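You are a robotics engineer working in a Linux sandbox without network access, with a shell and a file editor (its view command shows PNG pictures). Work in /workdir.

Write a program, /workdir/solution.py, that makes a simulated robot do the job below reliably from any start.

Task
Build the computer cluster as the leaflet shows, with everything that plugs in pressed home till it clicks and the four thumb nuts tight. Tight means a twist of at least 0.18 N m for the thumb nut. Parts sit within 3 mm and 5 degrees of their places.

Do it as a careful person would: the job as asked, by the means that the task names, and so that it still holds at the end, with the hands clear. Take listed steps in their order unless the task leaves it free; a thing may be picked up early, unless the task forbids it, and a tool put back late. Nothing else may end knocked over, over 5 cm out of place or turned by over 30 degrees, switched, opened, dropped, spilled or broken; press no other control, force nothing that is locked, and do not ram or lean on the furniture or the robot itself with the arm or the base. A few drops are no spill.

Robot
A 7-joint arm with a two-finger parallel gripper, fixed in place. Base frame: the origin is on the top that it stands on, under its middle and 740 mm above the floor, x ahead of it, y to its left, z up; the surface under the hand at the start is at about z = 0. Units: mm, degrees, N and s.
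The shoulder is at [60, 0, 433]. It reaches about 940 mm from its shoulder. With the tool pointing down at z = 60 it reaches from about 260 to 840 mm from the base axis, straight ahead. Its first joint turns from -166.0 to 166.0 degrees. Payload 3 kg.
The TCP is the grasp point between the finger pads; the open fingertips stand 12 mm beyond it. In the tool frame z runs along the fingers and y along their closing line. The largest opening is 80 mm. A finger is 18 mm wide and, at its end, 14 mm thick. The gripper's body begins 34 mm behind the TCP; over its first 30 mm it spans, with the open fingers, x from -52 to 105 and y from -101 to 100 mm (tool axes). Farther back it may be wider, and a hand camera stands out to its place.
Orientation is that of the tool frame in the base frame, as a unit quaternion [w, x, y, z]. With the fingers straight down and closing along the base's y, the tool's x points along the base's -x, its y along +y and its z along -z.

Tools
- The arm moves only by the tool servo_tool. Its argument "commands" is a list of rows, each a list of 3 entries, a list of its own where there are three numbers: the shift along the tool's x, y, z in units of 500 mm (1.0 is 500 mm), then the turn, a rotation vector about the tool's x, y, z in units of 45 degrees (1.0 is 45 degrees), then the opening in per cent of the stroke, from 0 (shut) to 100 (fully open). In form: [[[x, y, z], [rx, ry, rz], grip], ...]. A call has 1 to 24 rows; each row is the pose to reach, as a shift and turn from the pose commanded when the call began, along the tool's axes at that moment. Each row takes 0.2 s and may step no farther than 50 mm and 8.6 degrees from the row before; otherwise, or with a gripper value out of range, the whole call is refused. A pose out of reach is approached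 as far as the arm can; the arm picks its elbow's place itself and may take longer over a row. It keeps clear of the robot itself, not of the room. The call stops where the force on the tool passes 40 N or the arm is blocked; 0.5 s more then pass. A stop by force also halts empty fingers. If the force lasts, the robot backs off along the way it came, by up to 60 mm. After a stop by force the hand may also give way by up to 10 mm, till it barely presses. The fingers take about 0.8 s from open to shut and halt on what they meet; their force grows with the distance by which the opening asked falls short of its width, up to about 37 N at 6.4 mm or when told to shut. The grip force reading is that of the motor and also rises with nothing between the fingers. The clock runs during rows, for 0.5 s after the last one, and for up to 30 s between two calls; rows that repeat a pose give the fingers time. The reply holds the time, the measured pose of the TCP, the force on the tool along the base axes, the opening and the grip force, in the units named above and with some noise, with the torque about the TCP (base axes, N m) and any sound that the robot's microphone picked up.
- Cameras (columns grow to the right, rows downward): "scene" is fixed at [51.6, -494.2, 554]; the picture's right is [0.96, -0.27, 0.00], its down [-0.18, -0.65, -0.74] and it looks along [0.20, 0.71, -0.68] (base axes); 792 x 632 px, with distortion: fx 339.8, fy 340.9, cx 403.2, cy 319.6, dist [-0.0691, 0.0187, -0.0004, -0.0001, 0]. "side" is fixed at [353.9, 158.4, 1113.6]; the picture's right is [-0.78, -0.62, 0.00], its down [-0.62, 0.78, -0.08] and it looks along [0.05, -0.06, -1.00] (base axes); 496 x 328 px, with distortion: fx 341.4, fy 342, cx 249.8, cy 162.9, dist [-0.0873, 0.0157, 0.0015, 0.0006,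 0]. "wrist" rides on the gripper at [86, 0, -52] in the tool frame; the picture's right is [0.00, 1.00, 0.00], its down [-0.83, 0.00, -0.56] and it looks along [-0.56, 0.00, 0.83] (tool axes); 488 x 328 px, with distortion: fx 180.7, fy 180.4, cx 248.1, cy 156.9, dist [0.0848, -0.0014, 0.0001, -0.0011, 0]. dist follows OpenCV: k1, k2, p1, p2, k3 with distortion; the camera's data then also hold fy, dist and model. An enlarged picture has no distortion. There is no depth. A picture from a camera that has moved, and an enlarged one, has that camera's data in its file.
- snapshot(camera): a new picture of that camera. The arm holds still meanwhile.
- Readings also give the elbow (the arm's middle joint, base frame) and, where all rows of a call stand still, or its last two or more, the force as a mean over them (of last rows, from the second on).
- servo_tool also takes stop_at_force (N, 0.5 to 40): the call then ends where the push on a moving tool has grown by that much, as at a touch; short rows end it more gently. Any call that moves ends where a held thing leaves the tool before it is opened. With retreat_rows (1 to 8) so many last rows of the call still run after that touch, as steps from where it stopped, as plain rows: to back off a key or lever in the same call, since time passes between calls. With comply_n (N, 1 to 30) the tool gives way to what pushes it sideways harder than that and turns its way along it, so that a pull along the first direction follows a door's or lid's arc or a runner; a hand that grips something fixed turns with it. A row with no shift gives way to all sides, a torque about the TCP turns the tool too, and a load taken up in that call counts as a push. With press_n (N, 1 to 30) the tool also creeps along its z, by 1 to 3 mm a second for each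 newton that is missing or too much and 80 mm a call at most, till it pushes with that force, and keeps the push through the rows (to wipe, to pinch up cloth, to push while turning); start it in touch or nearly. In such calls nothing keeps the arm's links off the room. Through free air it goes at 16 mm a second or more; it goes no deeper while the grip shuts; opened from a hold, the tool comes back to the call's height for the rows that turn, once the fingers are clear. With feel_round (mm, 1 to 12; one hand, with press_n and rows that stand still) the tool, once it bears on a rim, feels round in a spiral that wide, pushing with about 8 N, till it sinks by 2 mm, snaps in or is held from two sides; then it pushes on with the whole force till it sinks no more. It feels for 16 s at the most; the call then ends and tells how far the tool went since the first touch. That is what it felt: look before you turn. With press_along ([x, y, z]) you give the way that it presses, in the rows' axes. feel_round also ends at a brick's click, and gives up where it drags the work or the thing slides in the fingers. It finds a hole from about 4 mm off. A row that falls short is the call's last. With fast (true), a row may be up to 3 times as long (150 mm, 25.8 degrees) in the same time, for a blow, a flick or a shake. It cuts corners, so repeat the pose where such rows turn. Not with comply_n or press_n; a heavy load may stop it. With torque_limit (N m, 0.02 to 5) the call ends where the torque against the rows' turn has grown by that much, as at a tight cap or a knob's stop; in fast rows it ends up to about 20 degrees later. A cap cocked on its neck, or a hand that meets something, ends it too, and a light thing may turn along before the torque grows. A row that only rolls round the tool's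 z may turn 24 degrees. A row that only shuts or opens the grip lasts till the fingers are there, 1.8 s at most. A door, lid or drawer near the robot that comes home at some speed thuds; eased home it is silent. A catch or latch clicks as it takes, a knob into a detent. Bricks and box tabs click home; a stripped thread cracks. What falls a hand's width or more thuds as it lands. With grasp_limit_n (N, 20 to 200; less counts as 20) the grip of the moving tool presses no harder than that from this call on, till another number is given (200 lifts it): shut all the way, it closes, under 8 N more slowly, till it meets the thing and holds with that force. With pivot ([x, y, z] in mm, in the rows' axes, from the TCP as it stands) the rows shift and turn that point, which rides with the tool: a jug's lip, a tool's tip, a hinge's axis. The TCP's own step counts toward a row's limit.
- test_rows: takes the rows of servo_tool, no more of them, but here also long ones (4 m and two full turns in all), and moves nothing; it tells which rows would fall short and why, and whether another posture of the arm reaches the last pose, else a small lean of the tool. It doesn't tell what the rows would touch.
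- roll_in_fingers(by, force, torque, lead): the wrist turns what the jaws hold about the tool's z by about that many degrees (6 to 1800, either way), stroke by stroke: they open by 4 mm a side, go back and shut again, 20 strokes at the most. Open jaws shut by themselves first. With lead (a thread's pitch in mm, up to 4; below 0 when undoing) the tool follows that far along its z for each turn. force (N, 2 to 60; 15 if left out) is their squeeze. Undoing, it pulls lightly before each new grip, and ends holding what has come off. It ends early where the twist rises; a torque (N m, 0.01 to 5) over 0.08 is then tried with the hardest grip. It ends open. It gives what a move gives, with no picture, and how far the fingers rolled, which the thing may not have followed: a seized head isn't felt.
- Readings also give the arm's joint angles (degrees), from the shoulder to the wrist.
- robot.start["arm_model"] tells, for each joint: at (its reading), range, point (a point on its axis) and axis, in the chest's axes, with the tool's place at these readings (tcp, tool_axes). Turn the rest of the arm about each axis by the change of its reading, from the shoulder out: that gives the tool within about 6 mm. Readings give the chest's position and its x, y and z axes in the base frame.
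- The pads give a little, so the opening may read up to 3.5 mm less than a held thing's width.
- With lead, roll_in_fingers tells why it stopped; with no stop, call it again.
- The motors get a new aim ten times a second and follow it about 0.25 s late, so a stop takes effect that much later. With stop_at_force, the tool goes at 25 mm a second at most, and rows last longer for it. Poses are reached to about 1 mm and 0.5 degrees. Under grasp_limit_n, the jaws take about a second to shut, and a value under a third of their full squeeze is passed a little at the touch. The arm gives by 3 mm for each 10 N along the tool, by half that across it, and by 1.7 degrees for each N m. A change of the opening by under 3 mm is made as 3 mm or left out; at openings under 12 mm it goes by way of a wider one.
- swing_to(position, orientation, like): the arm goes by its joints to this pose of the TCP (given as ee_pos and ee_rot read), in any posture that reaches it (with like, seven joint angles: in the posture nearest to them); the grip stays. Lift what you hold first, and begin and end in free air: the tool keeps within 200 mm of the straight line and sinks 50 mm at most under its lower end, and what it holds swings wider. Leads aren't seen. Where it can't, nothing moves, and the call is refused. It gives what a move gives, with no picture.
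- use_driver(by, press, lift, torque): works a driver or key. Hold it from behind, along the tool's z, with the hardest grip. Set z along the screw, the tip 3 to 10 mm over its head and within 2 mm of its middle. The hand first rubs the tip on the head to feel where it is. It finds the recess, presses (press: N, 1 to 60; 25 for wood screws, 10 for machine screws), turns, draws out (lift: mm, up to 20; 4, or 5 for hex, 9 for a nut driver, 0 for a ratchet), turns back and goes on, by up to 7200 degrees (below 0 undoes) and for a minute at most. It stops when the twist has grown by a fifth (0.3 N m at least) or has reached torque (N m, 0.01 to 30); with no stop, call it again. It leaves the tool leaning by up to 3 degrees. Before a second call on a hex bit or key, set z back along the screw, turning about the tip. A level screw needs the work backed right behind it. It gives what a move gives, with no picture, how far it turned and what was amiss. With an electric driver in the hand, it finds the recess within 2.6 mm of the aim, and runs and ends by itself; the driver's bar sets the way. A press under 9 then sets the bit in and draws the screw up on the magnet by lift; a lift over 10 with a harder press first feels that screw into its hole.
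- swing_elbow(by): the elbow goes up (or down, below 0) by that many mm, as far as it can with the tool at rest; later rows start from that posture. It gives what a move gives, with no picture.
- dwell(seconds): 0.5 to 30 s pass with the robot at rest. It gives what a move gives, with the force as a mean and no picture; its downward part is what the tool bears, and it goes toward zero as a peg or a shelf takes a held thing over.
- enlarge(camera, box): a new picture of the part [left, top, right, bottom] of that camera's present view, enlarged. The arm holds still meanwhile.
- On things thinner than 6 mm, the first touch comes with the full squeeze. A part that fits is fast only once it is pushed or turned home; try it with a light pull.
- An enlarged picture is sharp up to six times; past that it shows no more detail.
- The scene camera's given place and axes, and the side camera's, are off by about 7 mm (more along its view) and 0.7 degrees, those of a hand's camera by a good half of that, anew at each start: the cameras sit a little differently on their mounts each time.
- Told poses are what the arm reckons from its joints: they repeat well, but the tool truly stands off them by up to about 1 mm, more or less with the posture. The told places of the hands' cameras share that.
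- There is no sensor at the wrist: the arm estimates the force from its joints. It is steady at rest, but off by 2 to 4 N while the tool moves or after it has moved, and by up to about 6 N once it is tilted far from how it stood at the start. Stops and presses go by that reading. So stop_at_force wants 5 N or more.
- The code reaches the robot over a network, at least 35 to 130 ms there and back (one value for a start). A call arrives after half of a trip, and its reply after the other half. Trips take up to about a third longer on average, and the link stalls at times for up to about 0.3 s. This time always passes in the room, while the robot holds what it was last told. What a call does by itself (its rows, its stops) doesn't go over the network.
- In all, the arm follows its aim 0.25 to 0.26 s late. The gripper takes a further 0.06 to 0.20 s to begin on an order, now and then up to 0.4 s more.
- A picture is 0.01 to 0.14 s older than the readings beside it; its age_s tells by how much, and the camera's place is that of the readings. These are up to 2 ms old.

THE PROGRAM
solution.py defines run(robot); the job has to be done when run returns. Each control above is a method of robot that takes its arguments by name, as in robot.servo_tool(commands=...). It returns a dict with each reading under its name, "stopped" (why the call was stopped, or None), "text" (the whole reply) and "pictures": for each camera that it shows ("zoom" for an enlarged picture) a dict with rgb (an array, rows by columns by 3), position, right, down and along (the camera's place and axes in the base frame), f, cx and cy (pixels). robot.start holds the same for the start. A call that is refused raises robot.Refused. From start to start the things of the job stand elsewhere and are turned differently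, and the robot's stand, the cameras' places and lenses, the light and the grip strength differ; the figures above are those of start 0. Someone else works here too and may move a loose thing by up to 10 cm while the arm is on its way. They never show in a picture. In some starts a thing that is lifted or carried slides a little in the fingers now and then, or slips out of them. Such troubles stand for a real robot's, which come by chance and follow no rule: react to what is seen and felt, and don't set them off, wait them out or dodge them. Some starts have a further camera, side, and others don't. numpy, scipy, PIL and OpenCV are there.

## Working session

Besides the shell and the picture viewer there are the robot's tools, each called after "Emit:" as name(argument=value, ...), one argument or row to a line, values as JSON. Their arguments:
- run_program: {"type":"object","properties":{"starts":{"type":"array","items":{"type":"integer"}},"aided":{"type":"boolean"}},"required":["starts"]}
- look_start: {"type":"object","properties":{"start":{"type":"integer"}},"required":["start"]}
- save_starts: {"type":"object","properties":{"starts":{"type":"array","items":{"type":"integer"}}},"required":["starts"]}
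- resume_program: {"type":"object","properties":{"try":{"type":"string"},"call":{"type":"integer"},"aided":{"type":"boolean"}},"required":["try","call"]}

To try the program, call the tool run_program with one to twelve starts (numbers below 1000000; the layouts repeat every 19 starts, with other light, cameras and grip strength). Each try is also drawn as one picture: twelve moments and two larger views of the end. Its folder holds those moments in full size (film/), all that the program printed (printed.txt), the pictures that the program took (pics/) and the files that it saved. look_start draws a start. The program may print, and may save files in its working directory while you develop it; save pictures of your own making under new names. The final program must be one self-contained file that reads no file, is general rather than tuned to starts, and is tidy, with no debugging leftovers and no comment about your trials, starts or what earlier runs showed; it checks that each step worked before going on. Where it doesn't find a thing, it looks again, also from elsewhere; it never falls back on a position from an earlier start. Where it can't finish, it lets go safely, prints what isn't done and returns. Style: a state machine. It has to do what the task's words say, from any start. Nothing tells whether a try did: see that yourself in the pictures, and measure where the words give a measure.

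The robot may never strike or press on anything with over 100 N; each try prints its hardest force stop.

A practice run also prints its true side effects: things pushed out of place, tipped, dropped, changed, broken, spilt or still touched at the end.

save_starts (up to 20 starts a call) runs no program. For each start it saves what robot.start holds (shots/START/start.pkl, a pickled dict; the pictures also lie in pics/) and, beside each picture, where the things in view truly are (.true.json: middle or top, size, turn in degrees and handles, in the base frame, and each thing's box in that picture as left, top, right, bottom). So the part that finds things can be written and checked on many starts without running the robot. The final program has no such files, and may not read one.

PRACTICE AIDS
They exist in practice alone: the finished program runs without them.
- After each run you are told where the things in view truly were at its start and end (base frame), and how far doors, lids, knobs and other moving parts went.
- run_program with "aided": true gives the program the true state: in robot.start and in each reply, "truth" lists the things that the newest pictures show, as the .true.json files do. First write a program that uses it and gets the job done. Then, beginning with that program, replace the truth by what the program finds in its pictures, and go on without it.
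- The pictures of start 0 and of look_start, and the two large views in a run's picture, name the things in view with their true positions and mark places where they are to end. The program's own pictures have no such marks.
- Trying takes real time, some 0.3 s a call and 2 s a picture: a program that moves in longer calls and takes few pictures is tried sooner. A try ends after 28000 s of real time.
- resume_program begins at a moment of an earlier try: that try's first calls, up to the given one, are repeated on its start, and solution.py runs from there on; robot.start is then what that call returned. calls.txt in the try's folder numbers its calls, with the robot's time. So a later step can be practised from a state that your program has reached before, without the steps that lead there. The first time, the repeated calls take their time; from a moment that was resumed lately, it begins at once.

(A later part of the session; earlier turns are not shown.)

```bash
cd /workdir/dev; cat p6_plan.py p7_arm.py
```

```text
# ----------------------------------------------------------------------------- grips and moves

HALF_TURNS = [UPRIGHT, turn(EZ, 180)]
SPINS = [turn(EZ, yaw) for yaw in range(0, 360, 30)]
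ALIKE = {"fuse": HALF_TURNS, "deck": HALF_TURNS, "nut": SPINS, "spacer": SPINS}

# the blocks by which things can be held, each with the axis along which the jaws close
HOLDS = {
    "card": [(MODELS["red"].solids[0], 1), (MODELS["red"].solids[0], 2), (MODELS["red"].solids[1], 1),
             (Solid((-3.7, 12.2), (-18, 18), (4, 35.8)), 0)],
    **{kind: [(body, 0), (body, 1), (Solid((tab.lo[0], tab.hi[0]), (-8, 8), (tab.lo[2], body.hi[2])), 2)]
       for kind in ("drive", "power", "fuse") for body, tab in [MODELS[kind].solids[:2]]},
    "spacer": [(Solid((-3, 3), (-7.5, 7.5), (0, 60)), 1)], "nut": [(Solid((-3, 3), (-12.7, 12.7), (5, 16)), 1)],
    "board": [(solid, 0) for solid in MODELS["board"].solids if solid.colour in ("blue", "yellow")],
    "deck": [(MODELS["deck"].solids[0], axis) for axis in (0, 1)],
}
PLAY, CLOSEST, HOVER = 3.5, 1.0, 50.0
IN_THE_WAY = 5.0
CAMERA = np.array([86.0, 0.0, -52.0])


def alike(kind):
    return np.array(ALIKE.get(kind, [UPRIGHT]))


def guises(thing):
    """The poses that a thing may as well be said to have. Round things get a level y axis."""
    at = thing.at
    if thing.kind in ("spacer", "nut"):
        at = at @ turn(EZ, heading(at[2, :2]))
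    ends = [at, at @ shift(z=60) @ turn(EX, 180)] if thing.kind == "spacer" else [at]
    return np.vstack([end @ alike(thing.kind) for end in ends if end[2, 2] > -0.5 or len(ends) == 1])


class Grips:
    """Ways to hold a thing: the tool's poses in its frame, the widths held, costs, and a number for each direction."""

    def __init__(self, tools, widths, costs, families):
        self.tools, self.widths, self.costs, self.families = (np.array(v) for v in (tools, widths, costs, families))

    def only(self, rows):
        return Grips(self.tools[rows], self.widths[rows], self.costs[rows], self.families[rows])


def grips_of(kind, ends):
    """The grips on a kind of thing that come from above at each end of a move.

    Good ones cover much of a block's face and lie near the thing's middle.
    """
    pad, found = lattice(spread(-9, 9, 2.5), [0], spread(-5.5, FINGERTIP, 2.5)), []
    ups = [np.vstack([site.poses[:, 2, :3] for site in sites]) for sites in ends]
    for (block, axis), tilt in itertools.product(HOLDS["card" if kind in CARD_COLOURS else kind], range(0, 360, 5)):
        frame, half = pose(block.middle, np.roll(AXES, axis - 1, 0)), np.roll(block.half, 1 - axis)
        hand = frame @ turn(EY, tilt)
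        if any((up @ hand[:3, 2]).min() > -np.cos(np.radians(sites[0].steepest)) for up, sites in zip(ups, ends)):
            continue
        tip, ticks = carry(turn(EY, tilt), [(-9, 0, FINGERTIP), (9, 0, FINGERTIP)]), []
        for k in (0, 2):  # from where the fingertips nearly reach the block's far side
            way, step = np.sign(tip[:, k].sum()), np.clip(half[k] / 4, 1.2, 3.5)
            deepest = half[k] - 1.6 - (way * tip[:, k]).max() if abs(tip[:, k].mean()) > 5 and half[k] > 3 else 0
            ticks.append((way or 1) * deepest + step * np.arange(-24, 25))
        places = lattice(ticks[0], [0], ticks[1])
        places = places[(np.abs(places) < half + 12).all(1)]
        points = places[:, None] + carry(turn(EY, tilt), pad)
        touch = (0.5 + (half - np.abs(points))[..., ::2] / 2.4).clip(0, 1).prod(-1)
        area = touch.mean(1) * 18 * 17.5
        centres = np.einsum("np,npa->na", touch, points) / (touch.sum(1, keepdims=True) + 1e-6)
        lever = np.linalg.norm(carry(frame, centres) - MODELS[kind].middle, axis=1)
        astray = np.linalg.norm(centres - points.mean(1), axis=1)
        cost, good = 60 / (area + 1) + (lever / 30) ** 2 + (astray / 14) ** 2, area > 14
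        for side in HALF_TURNS[:1 if kind in ALIKE else 2]:
            tools = np.tile(np.float32(hand @ side), (good.sum(), 1, 1))
            tools[:, :3, 3] = carry(frame, places[good])
            found.append((tools, np.full(len(tools), 2 * half[1]), cost[good], np.full(len(tools), len(found))))
    return Grips(*map(np.concatenate, zip(*found))) if found else None


def way_up(tools):
    """The direction in which the fingers leave a thing: as nearly upward as runs along their pads."""
    return unit(EZ - tools[..., :3, 1] * tools[..., 2, 1:2])


def tightness(gap, blocked=np.inf):
    return np.where(gap < CLOSEST, blocked, np.exp(-np.maximum(gap - CLOSEST, 0) / 2.5))


class Site:
    """Somewhere for a thing to be: poses in a host's frame or on the table, and how deep it goes in there."""

    def __init__(self, use, host, poses, depth=0.0, cost=0.0):
        self.use, self.host, self.local, self.depth, self.cost = use, host, np.array(poses), depth, cost
        self.steepest, self.easy_tilt = (32, 17) if use == "goal" else (68, 65)

    @property
    def poses(self):
        return self.host.at @ self.local if self.host else self.local


class End:
    """One end of a move: what each grip costs in each pose of the thing there, as far as that has been checked."""

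    def __init__(self, room, thing, sites, grips, near):
        self.room, self.thing, self.grips, self.near = room, thing, grips, near
        self.sites = [site for site in sites for _ in site.local]
        self.poses = np.vstack([site.poses for site in sites])
        self.plain = np.array([self.plain_cost(site, at) for site, at in zip(self.sites, self.poses)], np.float32)
        self.tight, self.effort = np.full_like(self.plain, -1), np.full_like(self.plain, 0.45)
        self.cost = self.plain
        self.blockers, self.postures = {}, {}
        self.others = [other for other in room.but(thing) if other.distance(self.poses[:, :3, 3]).min() < 200]

    def plain_cost(self, site, at):
        """What the hand's tilt and its nearness to the table cost."""
        rows = np.float32(at[2]) @ self.grips.tools
        tilt, cost = np.degrees(np.arccos(np.clip(-rows[:, 2], -1, 1))), np.full(len(rows), np.inf)
        for width in np.unique(self.grips.widths):
            fit = (tilt < site.steepest) & (self.grips.widths == width)
            floor = (rows[fit, :3] @ hand_at(round(width + 2 * PLAY, 1)).corners.T).min(1, initial=1e3) + rows[fit, 3]
            cost[fit] = site.cost + tightness(floor) + (tilt[fit] / site.easy_tilt) ** 2
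        return cost

    def least_costs(self, guess):
        """Each grip's cost in its best pose; guess stands for the clearance of directions that weren't looked at."""
        self.cost = self.plain + np.where(self.tight < 0, np.float32(guess), self.tight) + self.effort
        return self.cost.min(0)

    def paths(self, places, rows):
        """The tool's poses from above down to the grip."""
        tools = self.poses[places] @ self.grips.tools[rows]
        rise = np.array([self.sites[k].depth for k in places])[:, None] + HOVER
        paths = np.repeat(tools[:, None], 5, 1)
        paths[..., :3, 3] += (rise * [1, 0.55, 0.28, 0.1, 0])[..., None] * way_up(tools)[:, None]
        return paths

    def gaps(self, place, row):
        """How near the hand and the thing come to each other thing on the way."""
        path, site, model = self.paths([place], [row])[0], self.sites[place], self.thing.model
        opening, others = round(self.grips.widths[row] + 2 * PLAY, 1), self.others
        gaps = {other: gap.min() for other, gap in self.room.hand_gaps(path, opening, others, 12).items()}
        if site.use != "here":
            others = [other for other in others if other.loose or site.use == "table"]
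            for other, gap in self.room.load_gaps(model, path @ inverse(self.grips.tools[row]), others, 12).items():
                gaps[other] = min(gaps.get(other, FAR), gap.min())
        gaps = {other: gap - (other.doubt if other else 0) for other, gap in gaps.items()}
        own = hand_at(opening).distance(carry(inverse(path[2:]) @ self.poses[place], model.shell)).min()
        return {**gaps, self.thing: own if own < PLAY - 0.5 else FAR}

    def check_clearance(self, rows):
        """Checks some grips; the others of their direction can have at most as much more room as they lie apart."""
        new = [key for key in zip(self.cost[:, rows].argmin(0), rows) if key not in self.blockers]
        for place, row in new:
            kin = np.flatnonzero(self.grips.families == self.grips.families[row])
            off = np.linalg.norm(self.grips.tools[kin, :3, 3] - self.grips.tools[row, :3, 3], axis=1)
            gaps = self.gaps(place, row)
            movable = [other for other in gaps if other not in (None, self.thing) and other.loose]
            least = sum(tightness(gap + off, IN_THE_WAY if other in movable else np.inf) for other, gap in gaps.items())
            self.tight[place, kin] = np.maximum(self.tight[place, kin], least + 0.25)
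            self.tight[place, row] = least[kin == row][0]
            self.blockers[place, row] = [other for other in movable if gaps[other] < CLOSEST]
        return len(new)

    def check_reach(self, rows):
        keys = zip(self.cost[:, rows].argmin(0), self.grips.families[rows])
        new = {key: row for key, row in zip(keys, rows) if key not in self.postures}
        if new:
            paths = self.paths([place for place, _ in new], list(new.values()))
            for (place, family), path, q, cost in zip(new, paths, *self.room.follow(paths[:, ::2], self.near)):
                mouth = carry(self.poses[place], (self.sites[place].depth - 6) * EZ + lattice([-4, 4], [-8, 8], [8]))
                screens = [other for other in self.others if other.kind not in FURNITURE]
                blind = self.room.hidden(mouth, carry(path[2], CAMERA), screens).mean() if self.sites[place].host else 0
                self.postures[place, family] = q
                self.effort[place, self.grips.families == family] = 0.4 * cost + 1.5 * blind
        return len(new)

    def stop(self, row):
        """The best way to use this grip, or None if that has yet to be checked."""
        place = self.cost[:, row].argmin()
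        q, blockers = self.postures.get((place, self.grips.families[row])), self.blockers.get((place, row))
        return None if q is None or blockers is None else Stop(self.sites[place], self.poses[place], q, blockers)


Stop = namedtuple("Stop", "site at q blockers")
Move = namedtuple("Move", "cost grip width stops")


def plan(room, thing, ends, near, limit=np.inf, grips=None):
    """The cheapest grip that works at each end of a move; an end is a list of sites. None if none costs under limit."""
    grips = all(ends) and (grips or grips_of(thing.kind, ends))
    if not grips:
        return None
    for sites in ends:
        grips = grips.only(np.isfinite(End(room, thing, sites, grips, near).plain.min(0)))
    ends = [End(room, thing, sites, grips, near) for sites in ends]
    for tries in range(400):
        hopeful = grips.costs + sum(end.least_costs(0.3) for end in ends)
        total = grips.costs + sum(end.least_costs(0.3 + tries / 60) for end in ends)
        rows = np.flatnonzero(hopeful < limit)
        rows = rows[np.argsort(total[rows])]
        if not len(rows):
            break
        best, stops = rows[0], [end.stop(rows[0]) for end in ends]
        if all(stops):
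            return Move(total[best], np.float64(grips.tools[best]), grips.widths[best], stops)
        leaders = rows[np.sort(np.unique(grips.families[rows], return_index=True)[1])]
        if not any(end.check_clearance(leaders[:1]) for end in ends):
            any(end.check_reach(leaders[:12]) for end in ends)
    return None


def holders(room, thing):
    """The empty holders for a plug-in part."""
    places = {"drive": DRIVE_HOLDERS, "power": [POWER_HOLDER], "fuse": [FUSE_HOLDER]}.get(thing.kind, CARD_HOLDERS)
    return [Site("holder", tray, [shift(*place, HOLDER_TOP) @ side for side in HALF_TURNS], 7, 2.5)
            for tray in room.of("power tray" if len(places) == 1 else "card tray") for place in places if thing.kind in PLUGS]


def free_spots(room, thing, cost=0.0):
    """Sites on the bare table where a thing is easy to take again: its top towards the robot, if it lies."""
    places = room.places(25, 40 + thing.model.radius)
    out = (places - room.chain.shoulder) * [1, 1, 0]
    marks = places + 10 * EZ - np.multiply.outer([0, 70], unit(out))
    space = np.min([other.distance(marks + height * EZ).min(0) for other in room.but(thing) for height in (0, 70)], axis=0)
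    space = np.minimum(space, room.wall_gap(places) - 100) - thing.model.radius
    worth = 10 + np.minimum(space, 90) / 20 - np.abs(np.linalg.norm(out, axis=1) - 480) / 120
    worth -= np.linalg.norm(places - thing.middle, axis=1) / 500
    rests = [rest for k, rest in enumerate(rests_of(thing.kind)) if k == 0 or abs(rest[2, 2]) < 0.5]
    yaws = (-50, 0, 50) if thing.kind not in FURNITURE else (0, 90, 180, 270)
    return [Site("table", None, [resting(thing.model, turn(EZ, heading(-out[k]) - heading(rest[:, 2]) + yaw) @ rest, places[[k]])[0]
                                 for yaw in yaws], cost=cost + 2.5 * (rest is not rests[0]))
            for k in peaks(places[:, None], worth * (space > 10), 150, 2) for rest in rests]


def next_move(room, thing, goals, near, grips=None):
    """The move that gets a thing on its way to one of the goals: there, into a holder or to a better spot.

    Without goals it only gets out of the way. With grips it is in the hand already.
    """
    start = [] if grips else [[Site("here", None, guises(thing))]]
    detour = {"fuse": 9, "drive": 7}.get(thing.kind, 6 if thing.kind in PLUGS else 3.5) + 2 * thing.moves
    best = None
    for sites in (goals, holders(room, thing) if goals and not thing.site else []):
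        best = plan(room, thing, start + [sites], near, best.cost if best else 20, grips) or best
    if not best or best.cost > detour + 1:
        best = plan(room, thing, start + [free_spots(room, thing, detour)], near, best.cost if best else 30, grips) or best
    return best


# ----------------------------------------------------------------------------- the robot's controls

class Fault(Exception):
    """A step did not work."""


class Arm:
    """Sends the robot its orders and keeps its last readings."""

    def __init__(self, robot):
        self.robot, self.chain, self.grip = robot, Chain(robot.start), 100.0
        self.read(robot.start)
        self.lens = robot.start["pictures"]["wrist"]
        self.mount = np.eye(4)
        self.seat = inverse(self.tool) @ View(self.lens, self.mount, self.tool, self.opening).told
        self.still = True

    def read(self, reply):
        w, x, y, z = reply["ee_rot"]
        self.tool = pose(reply["ee_pos"], Rotation.from_quat([x, y, z, w]).as_matrix())
        self.q, self.opening = np.array(reply["joint angles"]), reply["grip_width"]
        self.reply, self.still = reply, False
        return reply

    def rows(self, twists, **how):
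        commands = [[(v[:3] / 500).tolist(), (v[3:] / 45).tolist(), self.grip] for v in np.array(twists, float)]
        return self.read(self.robot.servo_tool(commands=commands, **how))

    def step(self, way, pace=40.0, rest=0, **how):
        """Moves straight by a twist in the tool's frame, pace mm to a row, and rests for some rows."""
        count = np.ceil(max(np.linalg.norm(way[:3]) / pace, np.linalg.norm(way[3:]) / min(8, pace / 2), 1))
        count = int(min(count, 24 - rest))
        return self.rows([way * min(k / count, 1) for k in range(1, count + rest + 1)], **how)

    def glide(self, goal, pace=40.0, rest=0, **how):
        return self.step(twist(inverse(self.tool) @ goal), pace, rest, **how)

    def settle(self, goal, **how):
        """Moves to a pose, and corrects what the servo leaves of the way."""
        for _ in range(3):
            if np.all(np.array(apart(self.tool, goal)) < (0.15, 0.12)) or self.glide(goal, 20, 1, **how)["stopped"]:
                break

    def wait(self, rows=1, **how):
        return self.rows(np.zeros((rows, 6)), **how)

    def set_jaws(self, opening, **how):
        self.grip = float(np.clip(100 * opening / STROKE, 0, 100))
        self.wait(2, **how)

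    def swing(self, goal, q, splits=3):
        """Goes by the joints to a pose in a posture; a swing that is refused is tried in halves."""
        x, y, z, w = Rotation.from_matrix(goal[:3, :3]).as_quat()
        try:
            self.read(self.robot.swing_to(position=goal[:3, 3].tolist(), orientation=[w, x, y, z], like=q.tolist()))
        except self.robot.Refused as refusal:
            if not splits:
                raise Fault("the robot found no way to swing") from refusal
            middle = (self.q + q) / 2
            self.swing(self.chain.tool(middle), middle, splits - 1)
            self.swing(goal, q, splits - 1)

    def pixel(self, points, tool):
        """Where points show in the camera's plain picture."""
        c = carry(inverse(tool @ self.seat @ self.mount), points)
        ray = c[..., :2] / np.maximum(c[..., 2:], 1)
        bulge = 1 + self.lens["dist"][0] * (ray * ray).sum(-1, keepdims=True)
        return ray * bulge * self.lens["f"] + [self.lens["cx"], self.lens["cy"]]

    def picture(self, pixel, zoom):
        """An enlarged picture round a pixel of the plain one."""
        if not self.still:
            self.wait()
        size = np.array(self.lens["rgb"].shape[1::-1])
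        half = size / np.clip(zoom, 1.05, 6) / 2
        middle = np.clip(pixel, half, size - half)
        box = np.r_[middle - half, middle + half].round().astype(int).tolist()
        reply = self.robot.enlarge(camera="wrist", box=box)
        self.still = True
        return View(reply["pictures"]["zoom"], self.mount, self.tool, self.opening)

    def picture_of(self, points):
        """The closest picture that holds all these points."""
        pixels, size = self.pixel(points, self.tool), self.lens["rgb"].shape[1::-1]
        lo, hi = np.clip(pixels.min(0), 0, size), np.clip(pixels.max(0), 0, size)
        return self.picture((lo + hi) / 2, (size / (hi - lo + 6)).min())
```

```bash
cd /workdir/dev; cat p8_eyes.py p9_job.py
```

```text
# ----------------------------------------------------------------------------- going and looking

LEANS = [np.eye(4)] + [turn(carry(turn(EZ, azimuth), EX), lean) for lean in (20, 40) for azimuth in range(0, 360, 60)]


class Worker(Arm):
    """The arm in its room: it gets about and looks at things."""

    def __init__(self, robot):
        super().__init__(robot)
        self.room, self.white = Room(self.chain), None
        self.load, self.taken, self.width = None, None, 0.0

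    def travel(self, goal, q):
        stops = self.room.route(self.q, q, self.opening, self.load)
        if stops is None:
            raise Fault("no free way")
        for stop, tool in [(stop, self.chain.tool(stop)) for stop in stops[:-1]] + [(q, goal)]:
            self.swing(tool, stop)
            self.check_load()
            if apart(self.tool, tool)[0] > 10:
                raise Fault("the arm was stopped on its way")

    def check_load(self):
        if self.load and self.opening < self.width - 4:
            raise Fault(f"the {self.load[0].kind} is not in the fingers")

    def picture(self, pixel, zoom):
        view = super().picture(pixel, zoom)
        view.prepare(self.white, self.room.hidden)
        return view

    def survey(self, station, tiles, places, reach=640):
        """Pictures of some places from high above a station, out to some reach; tiles of them fill the camera's width."""
        views, size = [], np.array(self.lens["rgb"].shape[1::-1])
        out = (station - self.chain.shoulder) * [1, 1, 0]
        eye = self.chain.shoulder * [1, 1, 0] + unit(out) * np.clip(np.linalg.norm(out), 330, 520) + 530 * EZ
        tools = [pointing(0 * EZ, heading(out) + roll) for roll in (-95, 0, 95)]
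        tools = np.array([moved(tool, eye - (tool @ self.seat)[:3, 3]) for tool in tools])
        tools = tools[np.argsort(np.linalg.norm(tools[:, :3, 0] - self.tool[:3, 0], axis=1))]
        places = places[~self.room.hidden(places, eye) & (np.linalg.norm((places - eye)[:, :2], axis=1) < reach)]
        pixels = np.array([self.pixel(places, tool) for tool in tools])
        aside = np.abs(pixels / size - [0.5, 0.4]).max(-1)
        for tool, row in zip(tools, aside):
            row += hand_at(STROKE).hides(carry(inverse(tool), places), self.seat[:3, 3], 4)
        covered = aside.min(0) > 0.5
        for k, tool in enumerate(tools):
            (q,), (cost,) = self.room.follow([[tool]], self.q)
            if cost == np.inf or (~covered & (aside.argmin(0) == k)).sum() < 3:
                continue
            self.travel(tool, q)
            for tile in lattice(*(spread(0, end, end / tiles) for end in size)):
                seen = (np.abs(pixels[k] - tile) <= size / tiles / 2).all(1) & (aside[k] < 1)
                if (seen & ~covered & (aside.argmin(0) == k)).sum() > 2:
                    views.append(self.picture(tile, 0.94 * tiles))
                    covered |= seen
        return views

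    def look_round(self, points, height, count):
        """Pictures of some points from several sides, the TCP about height away from them."""
        middle, views = points.mean(0), []
        tools = np.array([moved(lean @ pointing(height * EZ, yaw), middle) for lean in LEANS for yaw in range(0, 360, 45)])
        tools = tools[self.room.air(tools, self.opening, self.load) > 15]
        eyes = (tools @ self.seat)[:, :3, 3]
        cost = np.array([6 * self.room.hidden(points, eye).mean() for eye in eyes]) + 3 * (1 + tools[:, 2, 2])
        for _ in range(count):
            q, effort = self.room.follow(tools[:, None], self.q)
            best = np.argmin(cost + effort)
            if cost[best] + effort[best] == np.inf:
                raise Fault("no place to look from")
            self.travel(tools[best], q[best])
            views.append(self.picture_of(points))
            cost += np.array([max(0, 36 - angle(eye - middle, eyes[best] - middle)) / 6 for eye in eyes])
        return views

    def calibrate(self, board):
        """Finds how the camera sits on its mount, from pictures of the board."""
        model, views = board.model, self.look_round(board.corners, 250, 4) + self.look_round(board.corners, 150, 4)
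        for reach in (10.0, 3.0, 1.5):
            marks, fits = model.corners * [0.6, 0.6, 1], []
            for view in views:
                at = polish(model, board.at, [view], (reach / 2,) * 3 + (0.01, 0.01, reach / 5), 0.4 * reach) if reach > 5 else board.at
                at, support = fit(model, at, [view], (30, 30, 30, 1, 1, 30), min(reach, 4))
                fits.append((view.project(carry(at, marks)), support / view.scale(board.middle)))

            def errors(x):
                at, rows = board.at @ untwist(x[6:]), []
                for view, (pixels, weight) in zip(views, fits):
                    view.aim(untwist(x[:6]))
                    rows += list(weight * (view.project(carry(at, marks)) - pixels).ravel())
                return np.r_[rows, x[:6] / [20, 20, 20, 2, 2, 2], 0.5 * carry(at, model.corners[::2])[:, 2]]

            x = least_squares(errors, np.r_[twist(self.mount), np.zeros(6)], loss="soft_l1", f_scale=0.2).x
            miss = np.median(np.abs(errors(x)))
            self.mount, board.at = untwist(x[:6]), board.at @ untwist(x[6:])
        log('calib', x[:6], miss, np.array([w * v.scale(board.middle) for v, (_, w) in zip(views, fits)]))
        return miss < 0.4

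    def find(self, wanted, views, rests=1, places=None):
        """Adds to the room the things of some kinds that these pictures show."""
        for view in views:
            view.discount(self.room.things)
        found = hunt(wanted, rests, places or self.room.places, views, self.room.things)
        self.room.things += found
        return found

    def look_closely(self, thing):
        """Measures a thing anew from near by. Gives whether it is still about where it was believed to be."""
        kind, model, others = thing.kind, thing.model, [other for other in self.room.but(thing)]
        if kind in FURNITURE:
            views, scatter = self.look_round(thing.corners, 200, 3), (3, 3, 0.01, 0.01, 0.01, 1.5)
        else:
            views, scatter = self.look_round(thing.middle + lattice([-1, 1], [-1, 1], [0]) * (model.radius + 12), 125, 2), (3, 3, 3, 5, 5, 5)
        for view in views:
            view.discount(others)
        found = judged(kind, polish(model, thing.at, views, scatter, 2, lambda poses: oddness(kind, poses)), views, others)
        if found.score < SURE and kind not in FURNITURE:
            found = best_of([found, recognise(kind, rests_of(kind), thing.middle, views, others)])
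        keep(f'close {kind}', views, [found])
        log('close', kind, found.middle, round(found.score, 2), 'moved', np.array(apart(thing.at, found.at)), 'up', found.at[2])
        if found.score < 0.5:
            return False
        self.room.shift(thing, levelled(found) if kind not in FURNITURE else found.at)
        thing.doubt, thing.score = 0.0, found.score
        return True

    def glance(self, thing, spot, doubt, reach=2.5):
        """The pose of a thing that best fits one picture of some points from where the hand is, and how well it fits."""
        view = self.picture_of(spot)
        if self.load:
            self.load[0].at = self.tool @ inverse(self.load[1])
        covers = [other for other in self.room.but(thing) if other.distance(np.linspace(view.eye, spot.mean(0), 5)).min() < 80]
        at, support = fit(thing.model, thing.at, [view], doubt, reach, covers, pose(spot.mean(0), thing.root.at[:3, :3] if thing.kind in FURNITURE else AXES))
        keep(f'glance {thing.kind}', [view], [Thing(thing.kind, at)] + ([self.load[0]] if self.load else []))
        log('glance', thing.kind, round(support, 2), carry(at @ inverse(thing.at), spot.mean(0)) - spot.mean(0), twist(inverse(thing.at) @ at)[3:])
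        return at, support

    def feel_load(self):
        """Measures how the thing lies between the fingers. Gives how well that fits the picture."""
        thing, grip = self.load
        at = self.tool @ untwist(twist(inverse(grip) @ self.taken) * [1, 0, 1, 0, 1, 0]) @ inverse(self.taken)
        view = self.picture_of(carry(at, thing.model.corners))
        doubt = (2, 0.3, 2, 0.4, 3, 0.4)
        slid = polish(thing.model, at, [view], (4, 0.1, 4, 0.1, 6, 0.1), 1.5, axes=self.tool[:3, :3])
        fits = [fit(thing.model, start, [view], doubt, reach, frame=self.tool) for start, reach in ((at, 1.5), (slid, 2))]
        thing.at, support = fits[fits[1][1] > fits[0][1] + 0.04]
        self.load = thing, inverse(thing.at) @ self.tool
        keep(f'load {thing.kind}', [view], [thing])
        log('load', thing.kind, np.array([f[1] for f in fits]), twist(inverse(self.tool) @ thing.at @ self.taken), 'width', self.opening)
        return support


# ----------------------------------------------------------------------------- the job

STOCK = [{"deck": 1}, {"base": 1}, {"card tray": 1}, {"power tray": 1}, *({colour: 1} for colour in CARD_COLOURS),
         {"nut": 4}, {"fuse": 1}, {"drive": 4, "power": 1}, {"spacer": 4}]
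SPACER_FOOT = BOARD_SEAT + BOARD_TOP
DECK_FOOT = SPACER_FOOT + 60
NUT_FOOT = DECK_FOOT + DECK_TOP
STATIONS = [[(x, -170) for x in (300, 0, -300)], [(x, -330) for x in (-450, -150, 150, 450)], [(x, 0) for x in (480, 280, -280, -480)]]
PATIENCE = 12


def leaflet_steps(room):
    """The steps in their order, each a list of a kind of part and its site."""
    def socket(kind, place):
        return kind, Site("goal", board, shift(*place, SOCKET_TOP) @ alike(kind), -MODELS[kind].lo[2])

    def on_studs(kind, at):
        return kind, Site("goal", base, at @ alike(kind), STUD_TOP - at[2, 3])

    (base,), (board,) = room.of("base"), room.of("board")
    side = max(HALF_TURNS, key=lambda side: (base.at @ side)[:, 1] @ room.table[:, 1])
    return [[on_studs("board", side @ shift(z=BOARD_SEAT))],
            [socket(colour, place) for colour, place in CARD_SOCKETS.items()],
            [socket("drive", place) for place in DRIVE_SOCKETS],
            [socket("fuse", FUSE_SOCKET)], [socket("power", POWER_SOCKET)],
            [on_studs("spacer", shift(*stud, SPACER_FOOT)) for stud in STUDS],
            [on_studs("deck", shift(z=DECK_FOOT))],
            [on_studs("nut", shift(*stud, NUT_FOOT)) for stud in STUDS]]


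class Builder(Worker):
    """The state machine. Each state is a method that gives the next one."""

    def __init__(self, robot):
        super().__init__(robot)
        self.steps, self.thing, self.goals, self.move, self.stop = [], None, [], None, None
        self.lost, self.surveys, self.troubles = [], 0, 0

    def run(self, state):
        while state:
            mark(self, state)
            try:
                state = state()
            except Fault as fault:
                log('FAULT', fault)
                self.troubles += 1
                state = self.recover if self.troubles < PATIENCE else None

    def take_stock(self):
        room = self.room
        self.glide(moved(self.tool, 100 * EZ))
        views = self.survey(np.array([400, 100, 0]), 2, room.places(25), 2000)
        self.white = table_colour(views)
        for view in views:
            view.prepare(self.white, room.hidden)
        self.find({"leaflet": 1}, views)
        views = self.survey_table()
        self.white = table_colour(views)
        for view in views:
            view.prepare(self.white, room.hidden)
        board, = self.find({"board": 1}, views)
        self.calibrate(board)
        board.doubt = 0.0
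        for view in views:
            view.aim(self.mount)
        for wanted in STOCK:
            self.find(wanted, views, 2 if "spacer" in wanted else 1)
        self.steps = leaflet_steps(room)
        return self.choose

    def survey_table(self):
        """Pictures of the whole table, from other stations each time."""
        stations = STATIONS[self.surveys % len(STATIONS)]
        self.surveys += 1
        return [view for station in stations for view in self.survey(carry(self.room.table, [*station, 0]), 5, self.room.places(25))]

    def missing(self):
        """How many things of each kind aren't known."""
        return sum(map(Counter, STOCK), Counter(board=1)) - Counter(thing.kind for thing in self.room.things)

    def search_table(self):
        views = self.survey_table()
        for kind, count in self.missing().items():
            self.find({kind: count}, views, len(rests_of(kind)))
        return self.choose

    def search_near(self):
        """Looks for a thing round where it was last."""
        kind, way = self.lost.pop()

        def places(step):
            found = self.room.places(step)
            return found[np.linalg.norm(found[:, None, :2] - way[:, :2], axis=-1).min(1) < 150]

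        views = [view for station in way[[0, -1]] + [[0, -80, 0], [0, 80, 0]] for view in self.survey(station, 5, places(25))]
        self.find({kind: 1}, views, len(rests_of(kind)), places)
        return self.choose

    def lose(self, thing, last):
        self.room.things.remove(thing)
        self.lost.append((thing.kind, np.linspace(thing.middle, last, 5)))

    def open_sites(self):
        """What is left of the first step that is not done."""
        filled = [thing.site for thing in self.room.things]
        return next(filter(None, ([(kind, site) for kind, site in step if site not in filled] for step in self.steps)), [])

    def choose(self):
        """Finds the next move, for a part of the present step or for what is in its way."""
        room, wanted = self.room, self.open_sites()
        if not wanted:
            return None
        if self.lost:
            return self.search_near
        self.thing = next((thing for thing in room.things if thing.score < 0.55), None)
        if self.thing:
            return self.inspect
        parts = [thing for thing in room.of(*dict(wanted)) if thing.loose]
        if not parts or self.missing() and self.surveys < 2:
            return self.search_table if self.surveys < 7 else None
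        thing = min(parts, key=lambda part: (not part.site, len(room.over(part)), -part.moves, part.doubt, -part.score))
        waiting = []
        while not thing.doubt:
            self.goals = [site for kind, site in wanted if kind == thing.kind][:1]
            blockers = [other for other in room.over(thing) if other not in waiting]
            if not blockers:
                self.move = next_move(room, thing, self.goals, self.q)
                if not self.move:
                    raise Fault(f"no way to move the {thing.kind}")
                host = self.move.stops[1].site.host
                if host and host.doubt:
                    thing = host
                    break
                blockers = [other for stop in self.move.stops for other in stop.blockers]
            if not blockers:
                self.thing = thing
                return self.pick
            waiting.append(thing)
            thing = blockers[0]
        self.thing = thing
        return self.inspect

    def inspect(self):
        thing = self.thing
        if not self.look_closely(thing):
            if thing.score < 0.55:
                self.room.things.remove(thing)
            else:
                self.lose(thing, thing.middle)
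        thing.score = max(thing.score, 0.55)
        return self.choose

    def hover(self, stop, grip, height):
        tool = stop.at @ grip
        return moved(tool, way_up(tool) * height)

    def pick(self):
        thing, (_, grip, self.width, (start, _)) = self.thing, self.move
        log('PICK', thing.kind, describe(self.move))
        thing.at = start.at
        self.set_jaws(self.width + 2 * PLAY)
        self.travel(self.hover(start, grip, HOVER), start.q)
        at, support = self.glance(thing, thing.corners, (2, 2, 0.3, 0.3, 0.3, 2))
        if support < 0.3:
            raise Fault(f"the {thing.kind} is not where it was")
        tool = at @ grip
        self.settle(moved(tool, way_up(tool) * 22), stop_at_force=10)
        if self.glide(tool, rest=1, stop_at_force=10)["stopped"]:
            raise Fault("the fingers met something")
        log('at grip', twist(inverse(tool) @ self.tool))
        self.set_jaws(0)
        for other in self.room.near(thing, 4):
            other.doubt = 3.0 if other.loose else other.doubt
        thing.at, thing.site = at, None
        self.load, self.taken = (thing, grip), grip
        self.check_load()
        self.glide(moved(self.tool, way_up(tool) * HOVER), 10)
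        self.check_load()
        self.feel_load()
        self.stop = self.move.stops[1]
        return self.bring

    def bring(self):
        thing, grip = self.load
        self.travel(self.hover(self.stop, grip, self.stop.site.depth + HOVER), self.stop.q)
        return self.align if self.stop.site.host else self.put_down

    def put_down(self):
        self.feel_load()
        thing, grip = self.load
        self.glide(self.hover(self.stop, grip, 8), 20)
        self.glide(self.hover(self.stop, grip, -0.5), 2, stop_at_force=6)
        thing.moves += 1
        return self.release

    def align(self):
        thing, site = self.load[0], self.stop.site
        local = inverse(site.host.at) @ self.stop.at
        local = min(site.local, key=lambda other: np.abs(other - local).sum())
        for height in (25, 4):
            self.settle(site.host.at @ local @ shift(z=site.depth + height) @ self.load[1], stop_at_force=10)
            self.check_load()
            self.feel_load()
            span = np.maximum(thing.model.hi - thing.model.middle, 30) + 10
            spot = carry(site.host.at @ local, lattice([-span[0], span[0]], [-span[1], span[1]], [0, site.depth]))
            at, support = self.glance(site.host, spot, (1.5, 1.5, 0.4, 0.1, 0.1, 0.5))
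            self.room.shift(site.host, at)
        self.stop = self.stop._replace(at=site.host.at @ local)
        return self.insert

    def standoff(self):
        """How far the load is from its site: shift and turn in the site's frame."""
        return twist(inverse(self.stop.at) @ self.tool @ inverse(self.load[1]))

    def insert(self):
        (thing, grip), site = self.load, self.stop.site
        down = (-self.stop.at[:3, 2] @ self.tool[:3, :3]).tolist()
        self.settle(self.stop.at @ shift(z=site.depth + 2) @ grip)
        log('above', self.standoff())
        self.glide(self.stop.at @ grip, 2, stop_at_force=6)
        log('inserted', self.standoff(), self.reply['force'])
        plug = site.use == "goal" and thing.kind in PLUGS
        if thing.kind != "nut" and self.standoff()[2] > (site.depth - 1.2 if plug else 1.5):
            self.wait(4, press_n=28 if plug else 10, feel_round=3, press_along=down)
            log('felt', self.standoff(), self.reply['text'][:300])
        if plug and not self.reply.get("heard"):
            self.wait(10, press_n=28, press_along=down)
            log('pressed', self.standoff())
        if self.standoff()[2] > 2.5 and thing.kind != "nut":
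            self.feel_load()
            raise Fault("not in")
        thing.site = site
        return self.tighten if thing.kind == "nut" else self.release

    def tighten(self):
        for _ in range(4):
            self.read(self.robot.roll_in_fingers(by=1800, force=15, torque=0.25, lead=1.0))
            log('rolled', self.reply["text"].replace('\n', ' | '), self.standoff())
            if self.reply["stopped"]:
                break
        return self.release

    def release(self):
        thing, grip = self.load
        thing.at, self.load = self.stop.at if thing.site else self.tool @ inverse(grip), None
        self.set_jaws(self.width + 2 * PLAY)
        self.glide(moved(self.tool, way_up(self.tool) * (self.stop.site.depth + HOVER)), 15)
        at, support = self.glance(thing, thing.corners, (1, 1, 1, 1, 1, 1))
        thing.doubt = 0.0 if thing.site and support > 0.4 or not thing.loose else 3.0
        if thing.kind == "board":
            thing.at = at
        return self.choose

    def recover(self):
        """Backs away; puts down what is still in the hand, and distrusts what was known of the thing in work."""
        if self.tool[2, 3] < 160:
            self.glide(moved(self.tool, way_up(self.tool) * HOVER), 10)
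        if self.load and self.opening < self.width - 4:
            self.lose(self.load[0], self.tool[:3, 3])
            self.load = None
        if self.load:
            self.feel_load()
            thing, grip = self.load
            self.move = next_move(self.room, thing, [], self.q, Grips([grip], [self.width], [0.0], [0]))
            if not self.move:
                return None
            self.stop, = self.move.stops
            return self.bring
        if self.thing:
            self.thing.doubt = 3.0
        return self.choose


def run(robot):
    builder = Builder(robot)
    builder.run(builder.take_stock)
```

```bash
cd /workdir/dev; cat build.py devlib.py lg.sh t_k.py x_order.py x_exp.py; cat t_sim.py; ls
```

```text
import glob,sys,os,re
os.chdir(os.path.dirname(os.path.abspath(__file__)))
src=''.join(open(f).read() for f in sorted(glob.glob('p[0-9]_*.py')))
if 'final' in sys.argv: src=re.sub(r'(?m)^ *(log|keep|mark)\(.*\n','',src)
else:
    for extra in sys.argv[1:]+['x_log.py']: src+='\n\n'+(f"RESUME = {tuple(extra.split(':'))}" if ':' in extra else open(extra).read())
open('../solution.py','w').write(src.rstrip()+'\n')
compile(src,'solution.py','exec'); print(len(src.splitlines()),'lines')
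import os; os.environ["OPENBLAS_NUM_THREADS"]="1"
import glob,pickle,os,sys
HERE=os.path.dirname(os.path.abspath(__file__))
def log(*a): print(*a)
def keep(*a): pass
for f in sorted(glob.glob(HERE+'/p[0-9]_*.py')): exec(compile(open(f).read(),f,'exec'))
from sheet import sheet
np.set_printoptions(precision=2,suppress=True,linewidth=160)
def draw(view,items,s=2,gain=1):
    im=cv2.resize(np.clip(view.rgb[...,::-1]*float(gain),0,255).astype('u1'),None,fx=s,fy=s,interpolation=cv2.INTER_CUBIC)
    for model,at in items:
        p,t,seen,_=model.edges_from(carry(inverse(at),view.eye)); h=model.step*.3
        a=(view.project(carry(at,(p-t*h)[seen]))+.5)*s-.5; b=(view.project(carry(at,(p+t*h)[seen]))+.5)*s-.5
        for u,v in zip(a,b):
            if abs(u).max()<5000 and abs(v).max()<5000: cv2.line(im,tuple((u*16).astype(int)),tuple((v*16).astype(int)),(255,0,255),1,cv2.LINE_AA,4)
    return im
def load_views(path):
    out=[]
    for d in pickle.load(open(path,'rb')):
        v=View.__new__(View); v.__dict__.update({k:x for k,x in d.items() if k in('rgb','f','centre','size','told','tool','opening','camera','eye','axes')}); v.hand=hand_at(round(d.get('opening',80),1)); v.known=[]; v.prepare(d.get('white'),lambda p,e: np.zeros(len(p),bool)); out.append(v)
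    return out
def ortho(v,at,xr,yr,s):
    x,y=np.meshgrid(np.arange(*xr,1/s),np.arange(yr[1],yr[0],-1/s)); P=carry(at,np.stack([x,y,0*x],-1)); px=v.project(P)
    return sample(v.rgb[...,::-1].copy(),px),v.inside(px)&((P-v.eye)@v.axes[:,2]>10)
def gridlines(im,xr,yr,s,step):
    for a in range(int(np.ceil(xr[0]/step))*step,int(xr[1]),step): X=int((a-xr[0])*s); cv2.line(im,(X,0),(X,im.shape[0]),(255,160,0),1); cv2.putText(im,str(a),(X+1,11),0,.4,(0,0,255),1)
    for a in range(int(np.ceil(yr[0]/step))*step,int(yr[1]),step): Y=int((yr[1]-a)*s); cv2.line(im,(0,Y),(im.shape[1],Y),(255,160,0),1); cv2.putText(im,str(a),(1,Y-1),0,.4,(0,0,255),1)
    return im
import json,time
def run_dir(s): return sorted(d for d in glob.glob(f'/workdir/runs/0*_start{s}') if os.path.exists(d+'/fine.pkl'))[-1]
def chain_for(s): return Chain(pickle.load(open(f'/workdir/shots/{s%19}/start.pkl','rb')))
def truth(s):
    seen={}
    for f in sorted(glob.glob(f'/workdir/shots/{s%19}/pics/*.true.json')):
        for t in json.load(open(f))['things']: seen[(t['name'],tuple(t['centre']))]=t
    K={'carrier':'board','fan':'deck'}
    for t in seen.values(): n=t['name'].replace(' computer card','').replace('plug-in ','').split()[0]; t['kind']=K.get(n,n)
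    return list(seen.values())

class Up(pickle.Unpickler):
    def persistent_load(self, p):
        return MODELS[p[1]] if p[0] == 'model' else globals()[p[1]] if p[0] == 'class' else None
def ck(run, call=None):
    fs=sorted(glob.glob(f'/workdir/runs/{run}/ck/{call if call is not None else "*"}_*.pkl'),key=lambda f:(int(os.path.basename(f).split('_')[0]),f))
    b,state,calls,_=Up(open(fs[-1],'rb')).load(); return b
def mark(*a): pass
def describe(m):
    out = f'{m.cost:.1f} w{m.width:.0f} tcp{np.round(m.grip[:3,3]).astype(int)} -> {m.stops[-1].site.use}'
    for st in m.stops:
        tool = st.at @ m.grip; out += f' {np.degrees(np.arccos(-tool[2,2].clip(-1,1)))*np.sign(tool[2,0]+1e-3):.0f}° {st.at[:3,3].round()}'
    return out
def kept(run,n):
    ds,fitted,room=pickle.load(open(glob.glob(f'/workdir/runs/{run}/k/{n:04d}_*')[0],'rb')); out=[]
    for d in ds:
        v=View.__new__(View); v.__dict__.update(d); v.hand=hand_at(round(d.get('opening',80),1)); v.known=[]; v.prepare(d.get('white'),lambda p,e: np.zeros(len(p),bool)); out.append(v)
    return out,fitted,room
#!/bin/bash
# lg.sh run from to [width]: compact log
python3 - "$@" <<'P'
import sys,re
run=sys.argv[1]; a=int(sys.argv[2]) if len(sys.argv)>2 else 0; b=int(sys.argv[3]) if len(sys.argv)>3 else 10**6; w=int(sys.argv[4]) if len(sys.argv)>4 else 170
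call=0; out=[]
for l in open(f'/workdir/runs/{run}/log.txt'):
    l=l.rstrip(); m=re.match(r'== (\w+) call (\d+) t (\d+)',l)
    if m:
        call=int(m[2]); l=f'={m[1]} {call}'
        if m[1] in('choose','inspect'): continue
    l=re.sub(r"'stopped': .stopped in row (\d+): the force on the tool changed by as \w*.",r'touch\1',l); l=re.sub(r'\s+',' ',l).replace('[ ','[').replace(' ]',']').replace('servo_tool ','')
    if l.startswith('rolled'): l='rolled'+l[l.rindex('['):]
    l=l.replace("{'by': 1800, 'force': 15, 'torque': 0.25, 'lead': 1.0}",''); l=re.sub(r"\{touch(\d+).*?\}",r'touch\1',l)
    if re.search(r"\} \{'stops so far': '[^']*'\} ",l): continue
    if a<=call<=b: out.append(l[:w])
print('\n'.join(out).replace('\n=',' ='))
P
from devlib import *
run=sys.argv[1]; ims=[]
for n in sys.argv[2:]:
    raw=n.endswith('r'); n=int(n.rstrip('r'))
    vs,fitted,room=kept(run,n)
    for v in vs:
        im=draw(v,[] if raw else [(MODELS[k],at) for k,at in fitted],s=1.3); cv2.putText(im,str(n),(5,20),0,.7,(0,255,255),2); ims.append(cv2.resize(im,(634,426)))
while len(ims)%2: ims.append(ims[0]*0)
cv2.imwrite('/workdir/pics/k.png',np.vstack([np.hstack(ims[i:i+2]) for i in range(0,len(ims),2)]))
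all_steps = leaflet_steps
def leaflet_steps(room):
    steps = all_steps(room); here = os.getcwd(); log('cwd', here)
    board = room.of('board')[0].middle
    pick = min({'top': (135, 343), 'top2': (249, 664), 'small': (224, 361), 'small2': (161, 365)}.items(), key=lambda kv: np.linalg.norm(board[:2] - kv[1]))[0]
    return [steps[k] for k in ((0, 5, 6, 7) if pick.startswith('top') else (0, 3, 4, 2, 1, 5, 6, 7))]
def experiment(b):
    q0, t0 = b.q.copy(), b.tool.copy()
    st = b.room.route(b.q, b.stop.q, b.opening, b.load)
    def go(q, name, back=True):
        tool = b.chain.tool(q); t = time.time(); n = NOW['time']
        try:
            b.swing(tool, q); log(name, 'ok', q, tool[:3, 3], b.q - q, round(time.time() - t, 1), round(NOW['time'] - n, 1), b.reply['text'][:60])
        except b.robot.Refused as e:
            log(name, 'no', round(time.time() - t, 1)); return False
        return True
    a = q0
    for k, c in enumerate(st):
        for f in (0.25, 0.5, 0.75, 0.9, 1.0):
            go(a + f * (c - a), f'leg {k} {f}')
        a = c
from t_plan import *
def steps(room):
    base,=room.of('base'); board,=room.of('board')
    side=min(HALF_TURNS,key=lambda h:-(base.at@h)[:3,1]@room.table[:3,1])
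    sock=lambda kind,p:(kind,Site('goal',board,shift(*p,SOCKET_TOP)@alike(kind),7))
    return [[('board',Site('goal',base,[side@shift(z=BOARD_SEAT)],STUD_TOP-BOARD_SEAT))],[sock(c,p) for c,p in CARD_SOCKETS.items()],[sock('drive',p) for p in DRIVE_SOCKETS],
      [sock('power',POWER_SOCKET),sock('fuse',FUSE_SOCKET)],[('spacer',Site('goal',base,shift(*p,17.6)@alike('spacer'),72.4)) for p in STUDS],
      [('deck',Site('goal',base,shift(z=77.6)@alike('deck'),12.4))],[('nut',Site('goal',base,shift(*p,80.6)@alike('nut'),9.4)) for p in STUDS]]
def simulate(room,name,verbose):
    q=HOME; n=0; T0=time.process_time(); worst=[]
    for step in steps(room):
        step=list(step)
        while step:
            todo=[t for t in room.of(*{k for k,_ in step}) if t.loose]
            if not todo: print(name,'missing',[k for k,_ in step]); break
            t=min(todo,key=lambda t:(t.site is None,len(room.over(t)),t.kind=='power',-t.moves,-t.middle[2])); chain=[]; t0=time.process_time()
            while True:
                goals=[s for k,s in step if k==t.kind][:1]
                over=[o for o in room.over(t) if o not in chain]
                if not over:
                    m=next_move(room,t,goals,q)
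                    if m is None: break
                    over=[b for st in m.stops for b in st.blockers]
                    if not over: break
                if over[0] in chain: m=None; break
                chain.append(t); t=over[0]
            if m is None or t.moves>2: print(name,'STUCK',t.kind,t.middle.round(),[c.kind for c in chain]); room.things.remove(t); continue
            a,b=m.stops; t.at=a.at; r1=room.route(q,a.q,m.width+7,None); r2=room.route(a.q,b.q,m.width,(t,m.grip)); q=b.q; n+=1
            line=f"{name} {t.kind} {t.middle.round()[:2]} -> {b.site.use} {describe(m._replace(cost=m.cost-b.site.cost),t0)} {r1 and len(r1)} {r2 and len(r2)} {[c.kind for c in chain] or ''}"
            if verbose or r1 is None or r2 is None or m.cost-b.site.cost>{'fuse':7,'drive':5}.get(t.kind,4) or (b.site.use=='table' and t.moves): print(line,flush=True)
            t.at=b.at; t.site=b.site if b.site.use!='table' else None; t.moves+=b.site.use=='table'
            step=[(k,s) for k,s in step if s is not b.site]
    print(name,'moves',n,'staged',sum(t.moves for t in room.things),f'{time.process_time()-T0:.0f}s')
if __name__=='__main__':
    for s in map(int,sys.argv[2:]): simulate(refined_room(s),s,sys.argv[1]=='v')
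build.py
calib0.py
devlib.py
exp_lib.py
grid.py
kin0.py
leaflet.png
lg.sh
meas.py
p0_base.py
p1_models.py
p2_vision.py
p3_search.py
p4_body.py
p5_room.py
p6_plan.py
p7_arm.py
p8_eyes.py
p9_job.py
shape.py
sheet.py
t_all.py
t_big.py
t_ck.py
t_close.py
t_dbg.py
t_k.py
t_plan.py
t_search.py
t_show.py
t_sim.py
t_tune.py
x8.npy
x_exp.py
x_log.py
x_order.py
x_survey.py
x_wide.py
```

```bash
cd /workdir/dev; cat x_log.py t_plan.py; ls ../runs | tail -30; ls ../runs/014_start4; du -sh ../runs; df -h /workdir | tail -1
```

```text
import pickle, time, os, io, glob, resource
np.set_printoptions(precision=2, suppress=True, linewidth=200)
LOG = open('log.txt', 'w'); T0 = time.time(); NOW = {'calls': 0, 'pics': 0, 'time': 0}
os.makedirs('k', exist_ok=True)
def log(*a):
    print(*a, file=LOG, flush=True)
def describe(m):
    out = f'{m.cost:.1f} w{m.width:.0f} tcp{np.round(m.grip[:3,3]).astype(int)} -> {m.stops[-1].site.use}'
    for st in m.stops:
        tool = st.at @ m.grip; out += f' {np.degrees(np.arccos(-tool[2,2].clip(-1,1)))*np.sign(tool[2,0]+1e-3):.0f}° {st.at[:3,3].round()}'
    return out
class Pk(pickle.Pickler):
    def persistent_id(self, o):
        if isinstance(o, Model): return ('model', next(k for k, m in MODELS.items() if m is o))
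        if isinstance(o, type) and globals().get(o.__name__) is o and o.__module__ == Thing.__module__: return ('class', o.__name__)
        if isinstance(o, Timed): return ('robot', 0)
class Up(pickle.Unpickler):
    def persistent_load(self, p):
        return MODELS[p[1]] if p[0] == 'model' else globals()[p[1]] if p[0] == 'class' else NOW['robot']
def keep(name, views, things):
    keys = ('rgb','f','centre','size','told','tool','opening','camera','eye','axes','white'); NOW['pics'] += 1
    pickle.dump(([{k: x for k, x in v.__dict__.items() if k in keys} for v in views], [(t.kind, t.at) for t in things],
                 [(t.kind, t.at) for t in NOW['builder'].room.things]), open(f"k/{NOW['pics']:04d}_{name.replace(' ', '_')}.pkl", 'wb'))
    print(f"[{NOW['pics']}]", end=' ', file=LOG)
def mark(builder, state):
    NOW['builder'] = builder
    log(f"== {state.__name__} call {NOW['calls']} t {NOW['time']:.0f} wall {time.time()-T0:.0f} cpu {time.process_time():.0f} {resource.getrusage(0).ru_maxrss//1000}MB")
    os.makedirs('ck', exist_ok=True)
    Pk(open(f"ck/{NOW['calls']}_{NOW['time']:.2f}_{NOW['pics']:04d}.pkl", 'wb')).dump((builder, state.__name__, NOW['calls'], builder.reply['ee_pos']))
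class Timed:
    def __init__(self, robot):
        self.robot, self.start, self.Refused = robot, robot.start, robot.Refused
    def __getattr__(self, name):
        def call(**k):
            try: r = getattr(self.robot, name)(**k)
            except self.Refused as e:
                log('   REFUSED', NOW['calls'], name, {n: np.round(x, 3).tolist() for n, x in k.items() if n != 'commands' and not isinstance(x, str)}, 'from', NOW['builder'].q, e); raise
            finally: NOW['calls'] += 1
            NOW['time'] = r.get('time', NOW['time'])
            odd = {n: x for n, x in r.items() if x and n not in ('time','ee_pos','ee_rot','force','torque','grip_width','gripper_force','joint angles','elbow','chest position','chest axes','text','pictures','mean force') and not n.startswith(('joints allow', 'stops so far', 'stopped in'))}
            if odd: log('   !', NOW['calls'], name, {n: x for n, x in k.items() if n not in ('commands', 'position', 'orientation', 'like')}, {n: x[:60] if isinstance(x, str) else x for n, x in odd.items()}, r.get('force'))
            with open('replies.txt', 'a') as f: print(NOW['calls'], name, {n: x for n, x in k.items() if n != 'commands'}, np.array(k['commands'][-1][0]) * 500 if 'commands' in k else '', r['text'].replace('\n', ' | '), file=f)
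            return r
        return call
plain_run = run
def run(robot):
    NOW['robot'] = Timed(robot); NOW['time'] = robot.start.get('time', 9)
    if NOW['time'] < 1: return plain_run(NOW['robot'])
    f = sorted(glob.glob('/workdir/runs/%s/ck/%s_*.pkl' % RESUME))[-1]
    builder, state, NOW['calls'], place = Up(open(f, 'rb')).load()
    log('resumed', f); NOW['builder'] = builder
    for k, x in Builder.__dict__.get('FRESH', {}).items(): builder.__dict__.setdefault(k, x)
    if 'experiment' in globals(): return experiment(builder)
    builder.run(getattr(builder, state))
from t_close import *
def refined_room(s):
    f=f'/tmp/room{s}.pkl'; d=run_dir(s); room,m=load_room(d,s)
    if os.path.exists(f): room.things=[Thing(k,a) for k,a in pickle.load(open(f,'rb'))]
    else:
        for g in sorted(glob.glob(d+'/close??.pkl')):
            more=pickle.load(open(g[:-4]+'_more.pkl','rb')); V=load_views(g); kind=more['kind']
            me=min(room.of(kind),key=lambda t:np.abs(t.at-more['at']).sum()); others=room.but(me)
            for v in V: v.prepare(m['white'],room.hidden); v.discount(others)
            at=polish(me.model,me.at,V,(2,2,3,4,4,4) if kind not in FURNITURE else (2,2,.01,.01,.01,1),1.5,lambda p:oddness(kind,p))
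            new=judged(kind,at,V,others); me.at=new.at
            if new.score<.45: room.things.remove(me)
        pickle.dump([(t.kind,t.at) for t in room.things],open(f,'wb'))
    for t in room.things: t.doubt=0
    return room
def describe(m,t0):
    if m is None: return f'NONE {time.process_time()-t0:.1f}s'
    out=f'{m.cost:.1f} w{m.width:.0f} tcp{np.round(m.grip[:3,3]).astype(int)}'
    for st in m.stops:
        tool=st.at@m.grip; out+=f' {np.degrees(np.arccos(-tool[2,2].clip(-1,1)))*np.sign(tool[2,0]+1e-3):.0f}°'+(str([b.kind for b in st.blockers]) if st.blockers else '')
    return out+f' {time.process_time()-t0:.1f}s'
007_start9
008_start0
008_start13
008_start16
009_start1
009_start2
009_start3
009_start4
009_start5
009_start6
009_start7
009_start8
010_start1
010_start10
010_start11
010_start12
010_start14
010_start15
010_start4
010_start9
011_start10
011_start12
011_start4
011_start9
012_start12
013_start12
014_start10
014_start12
014_start4
014_start9
calls.txt
ck
film
film.png
k
log.txt
pics
printed.txt
replies.txt
solution.py
2.3G	../runs
/dev/vda        252G  3.9G   78G   5% /
```

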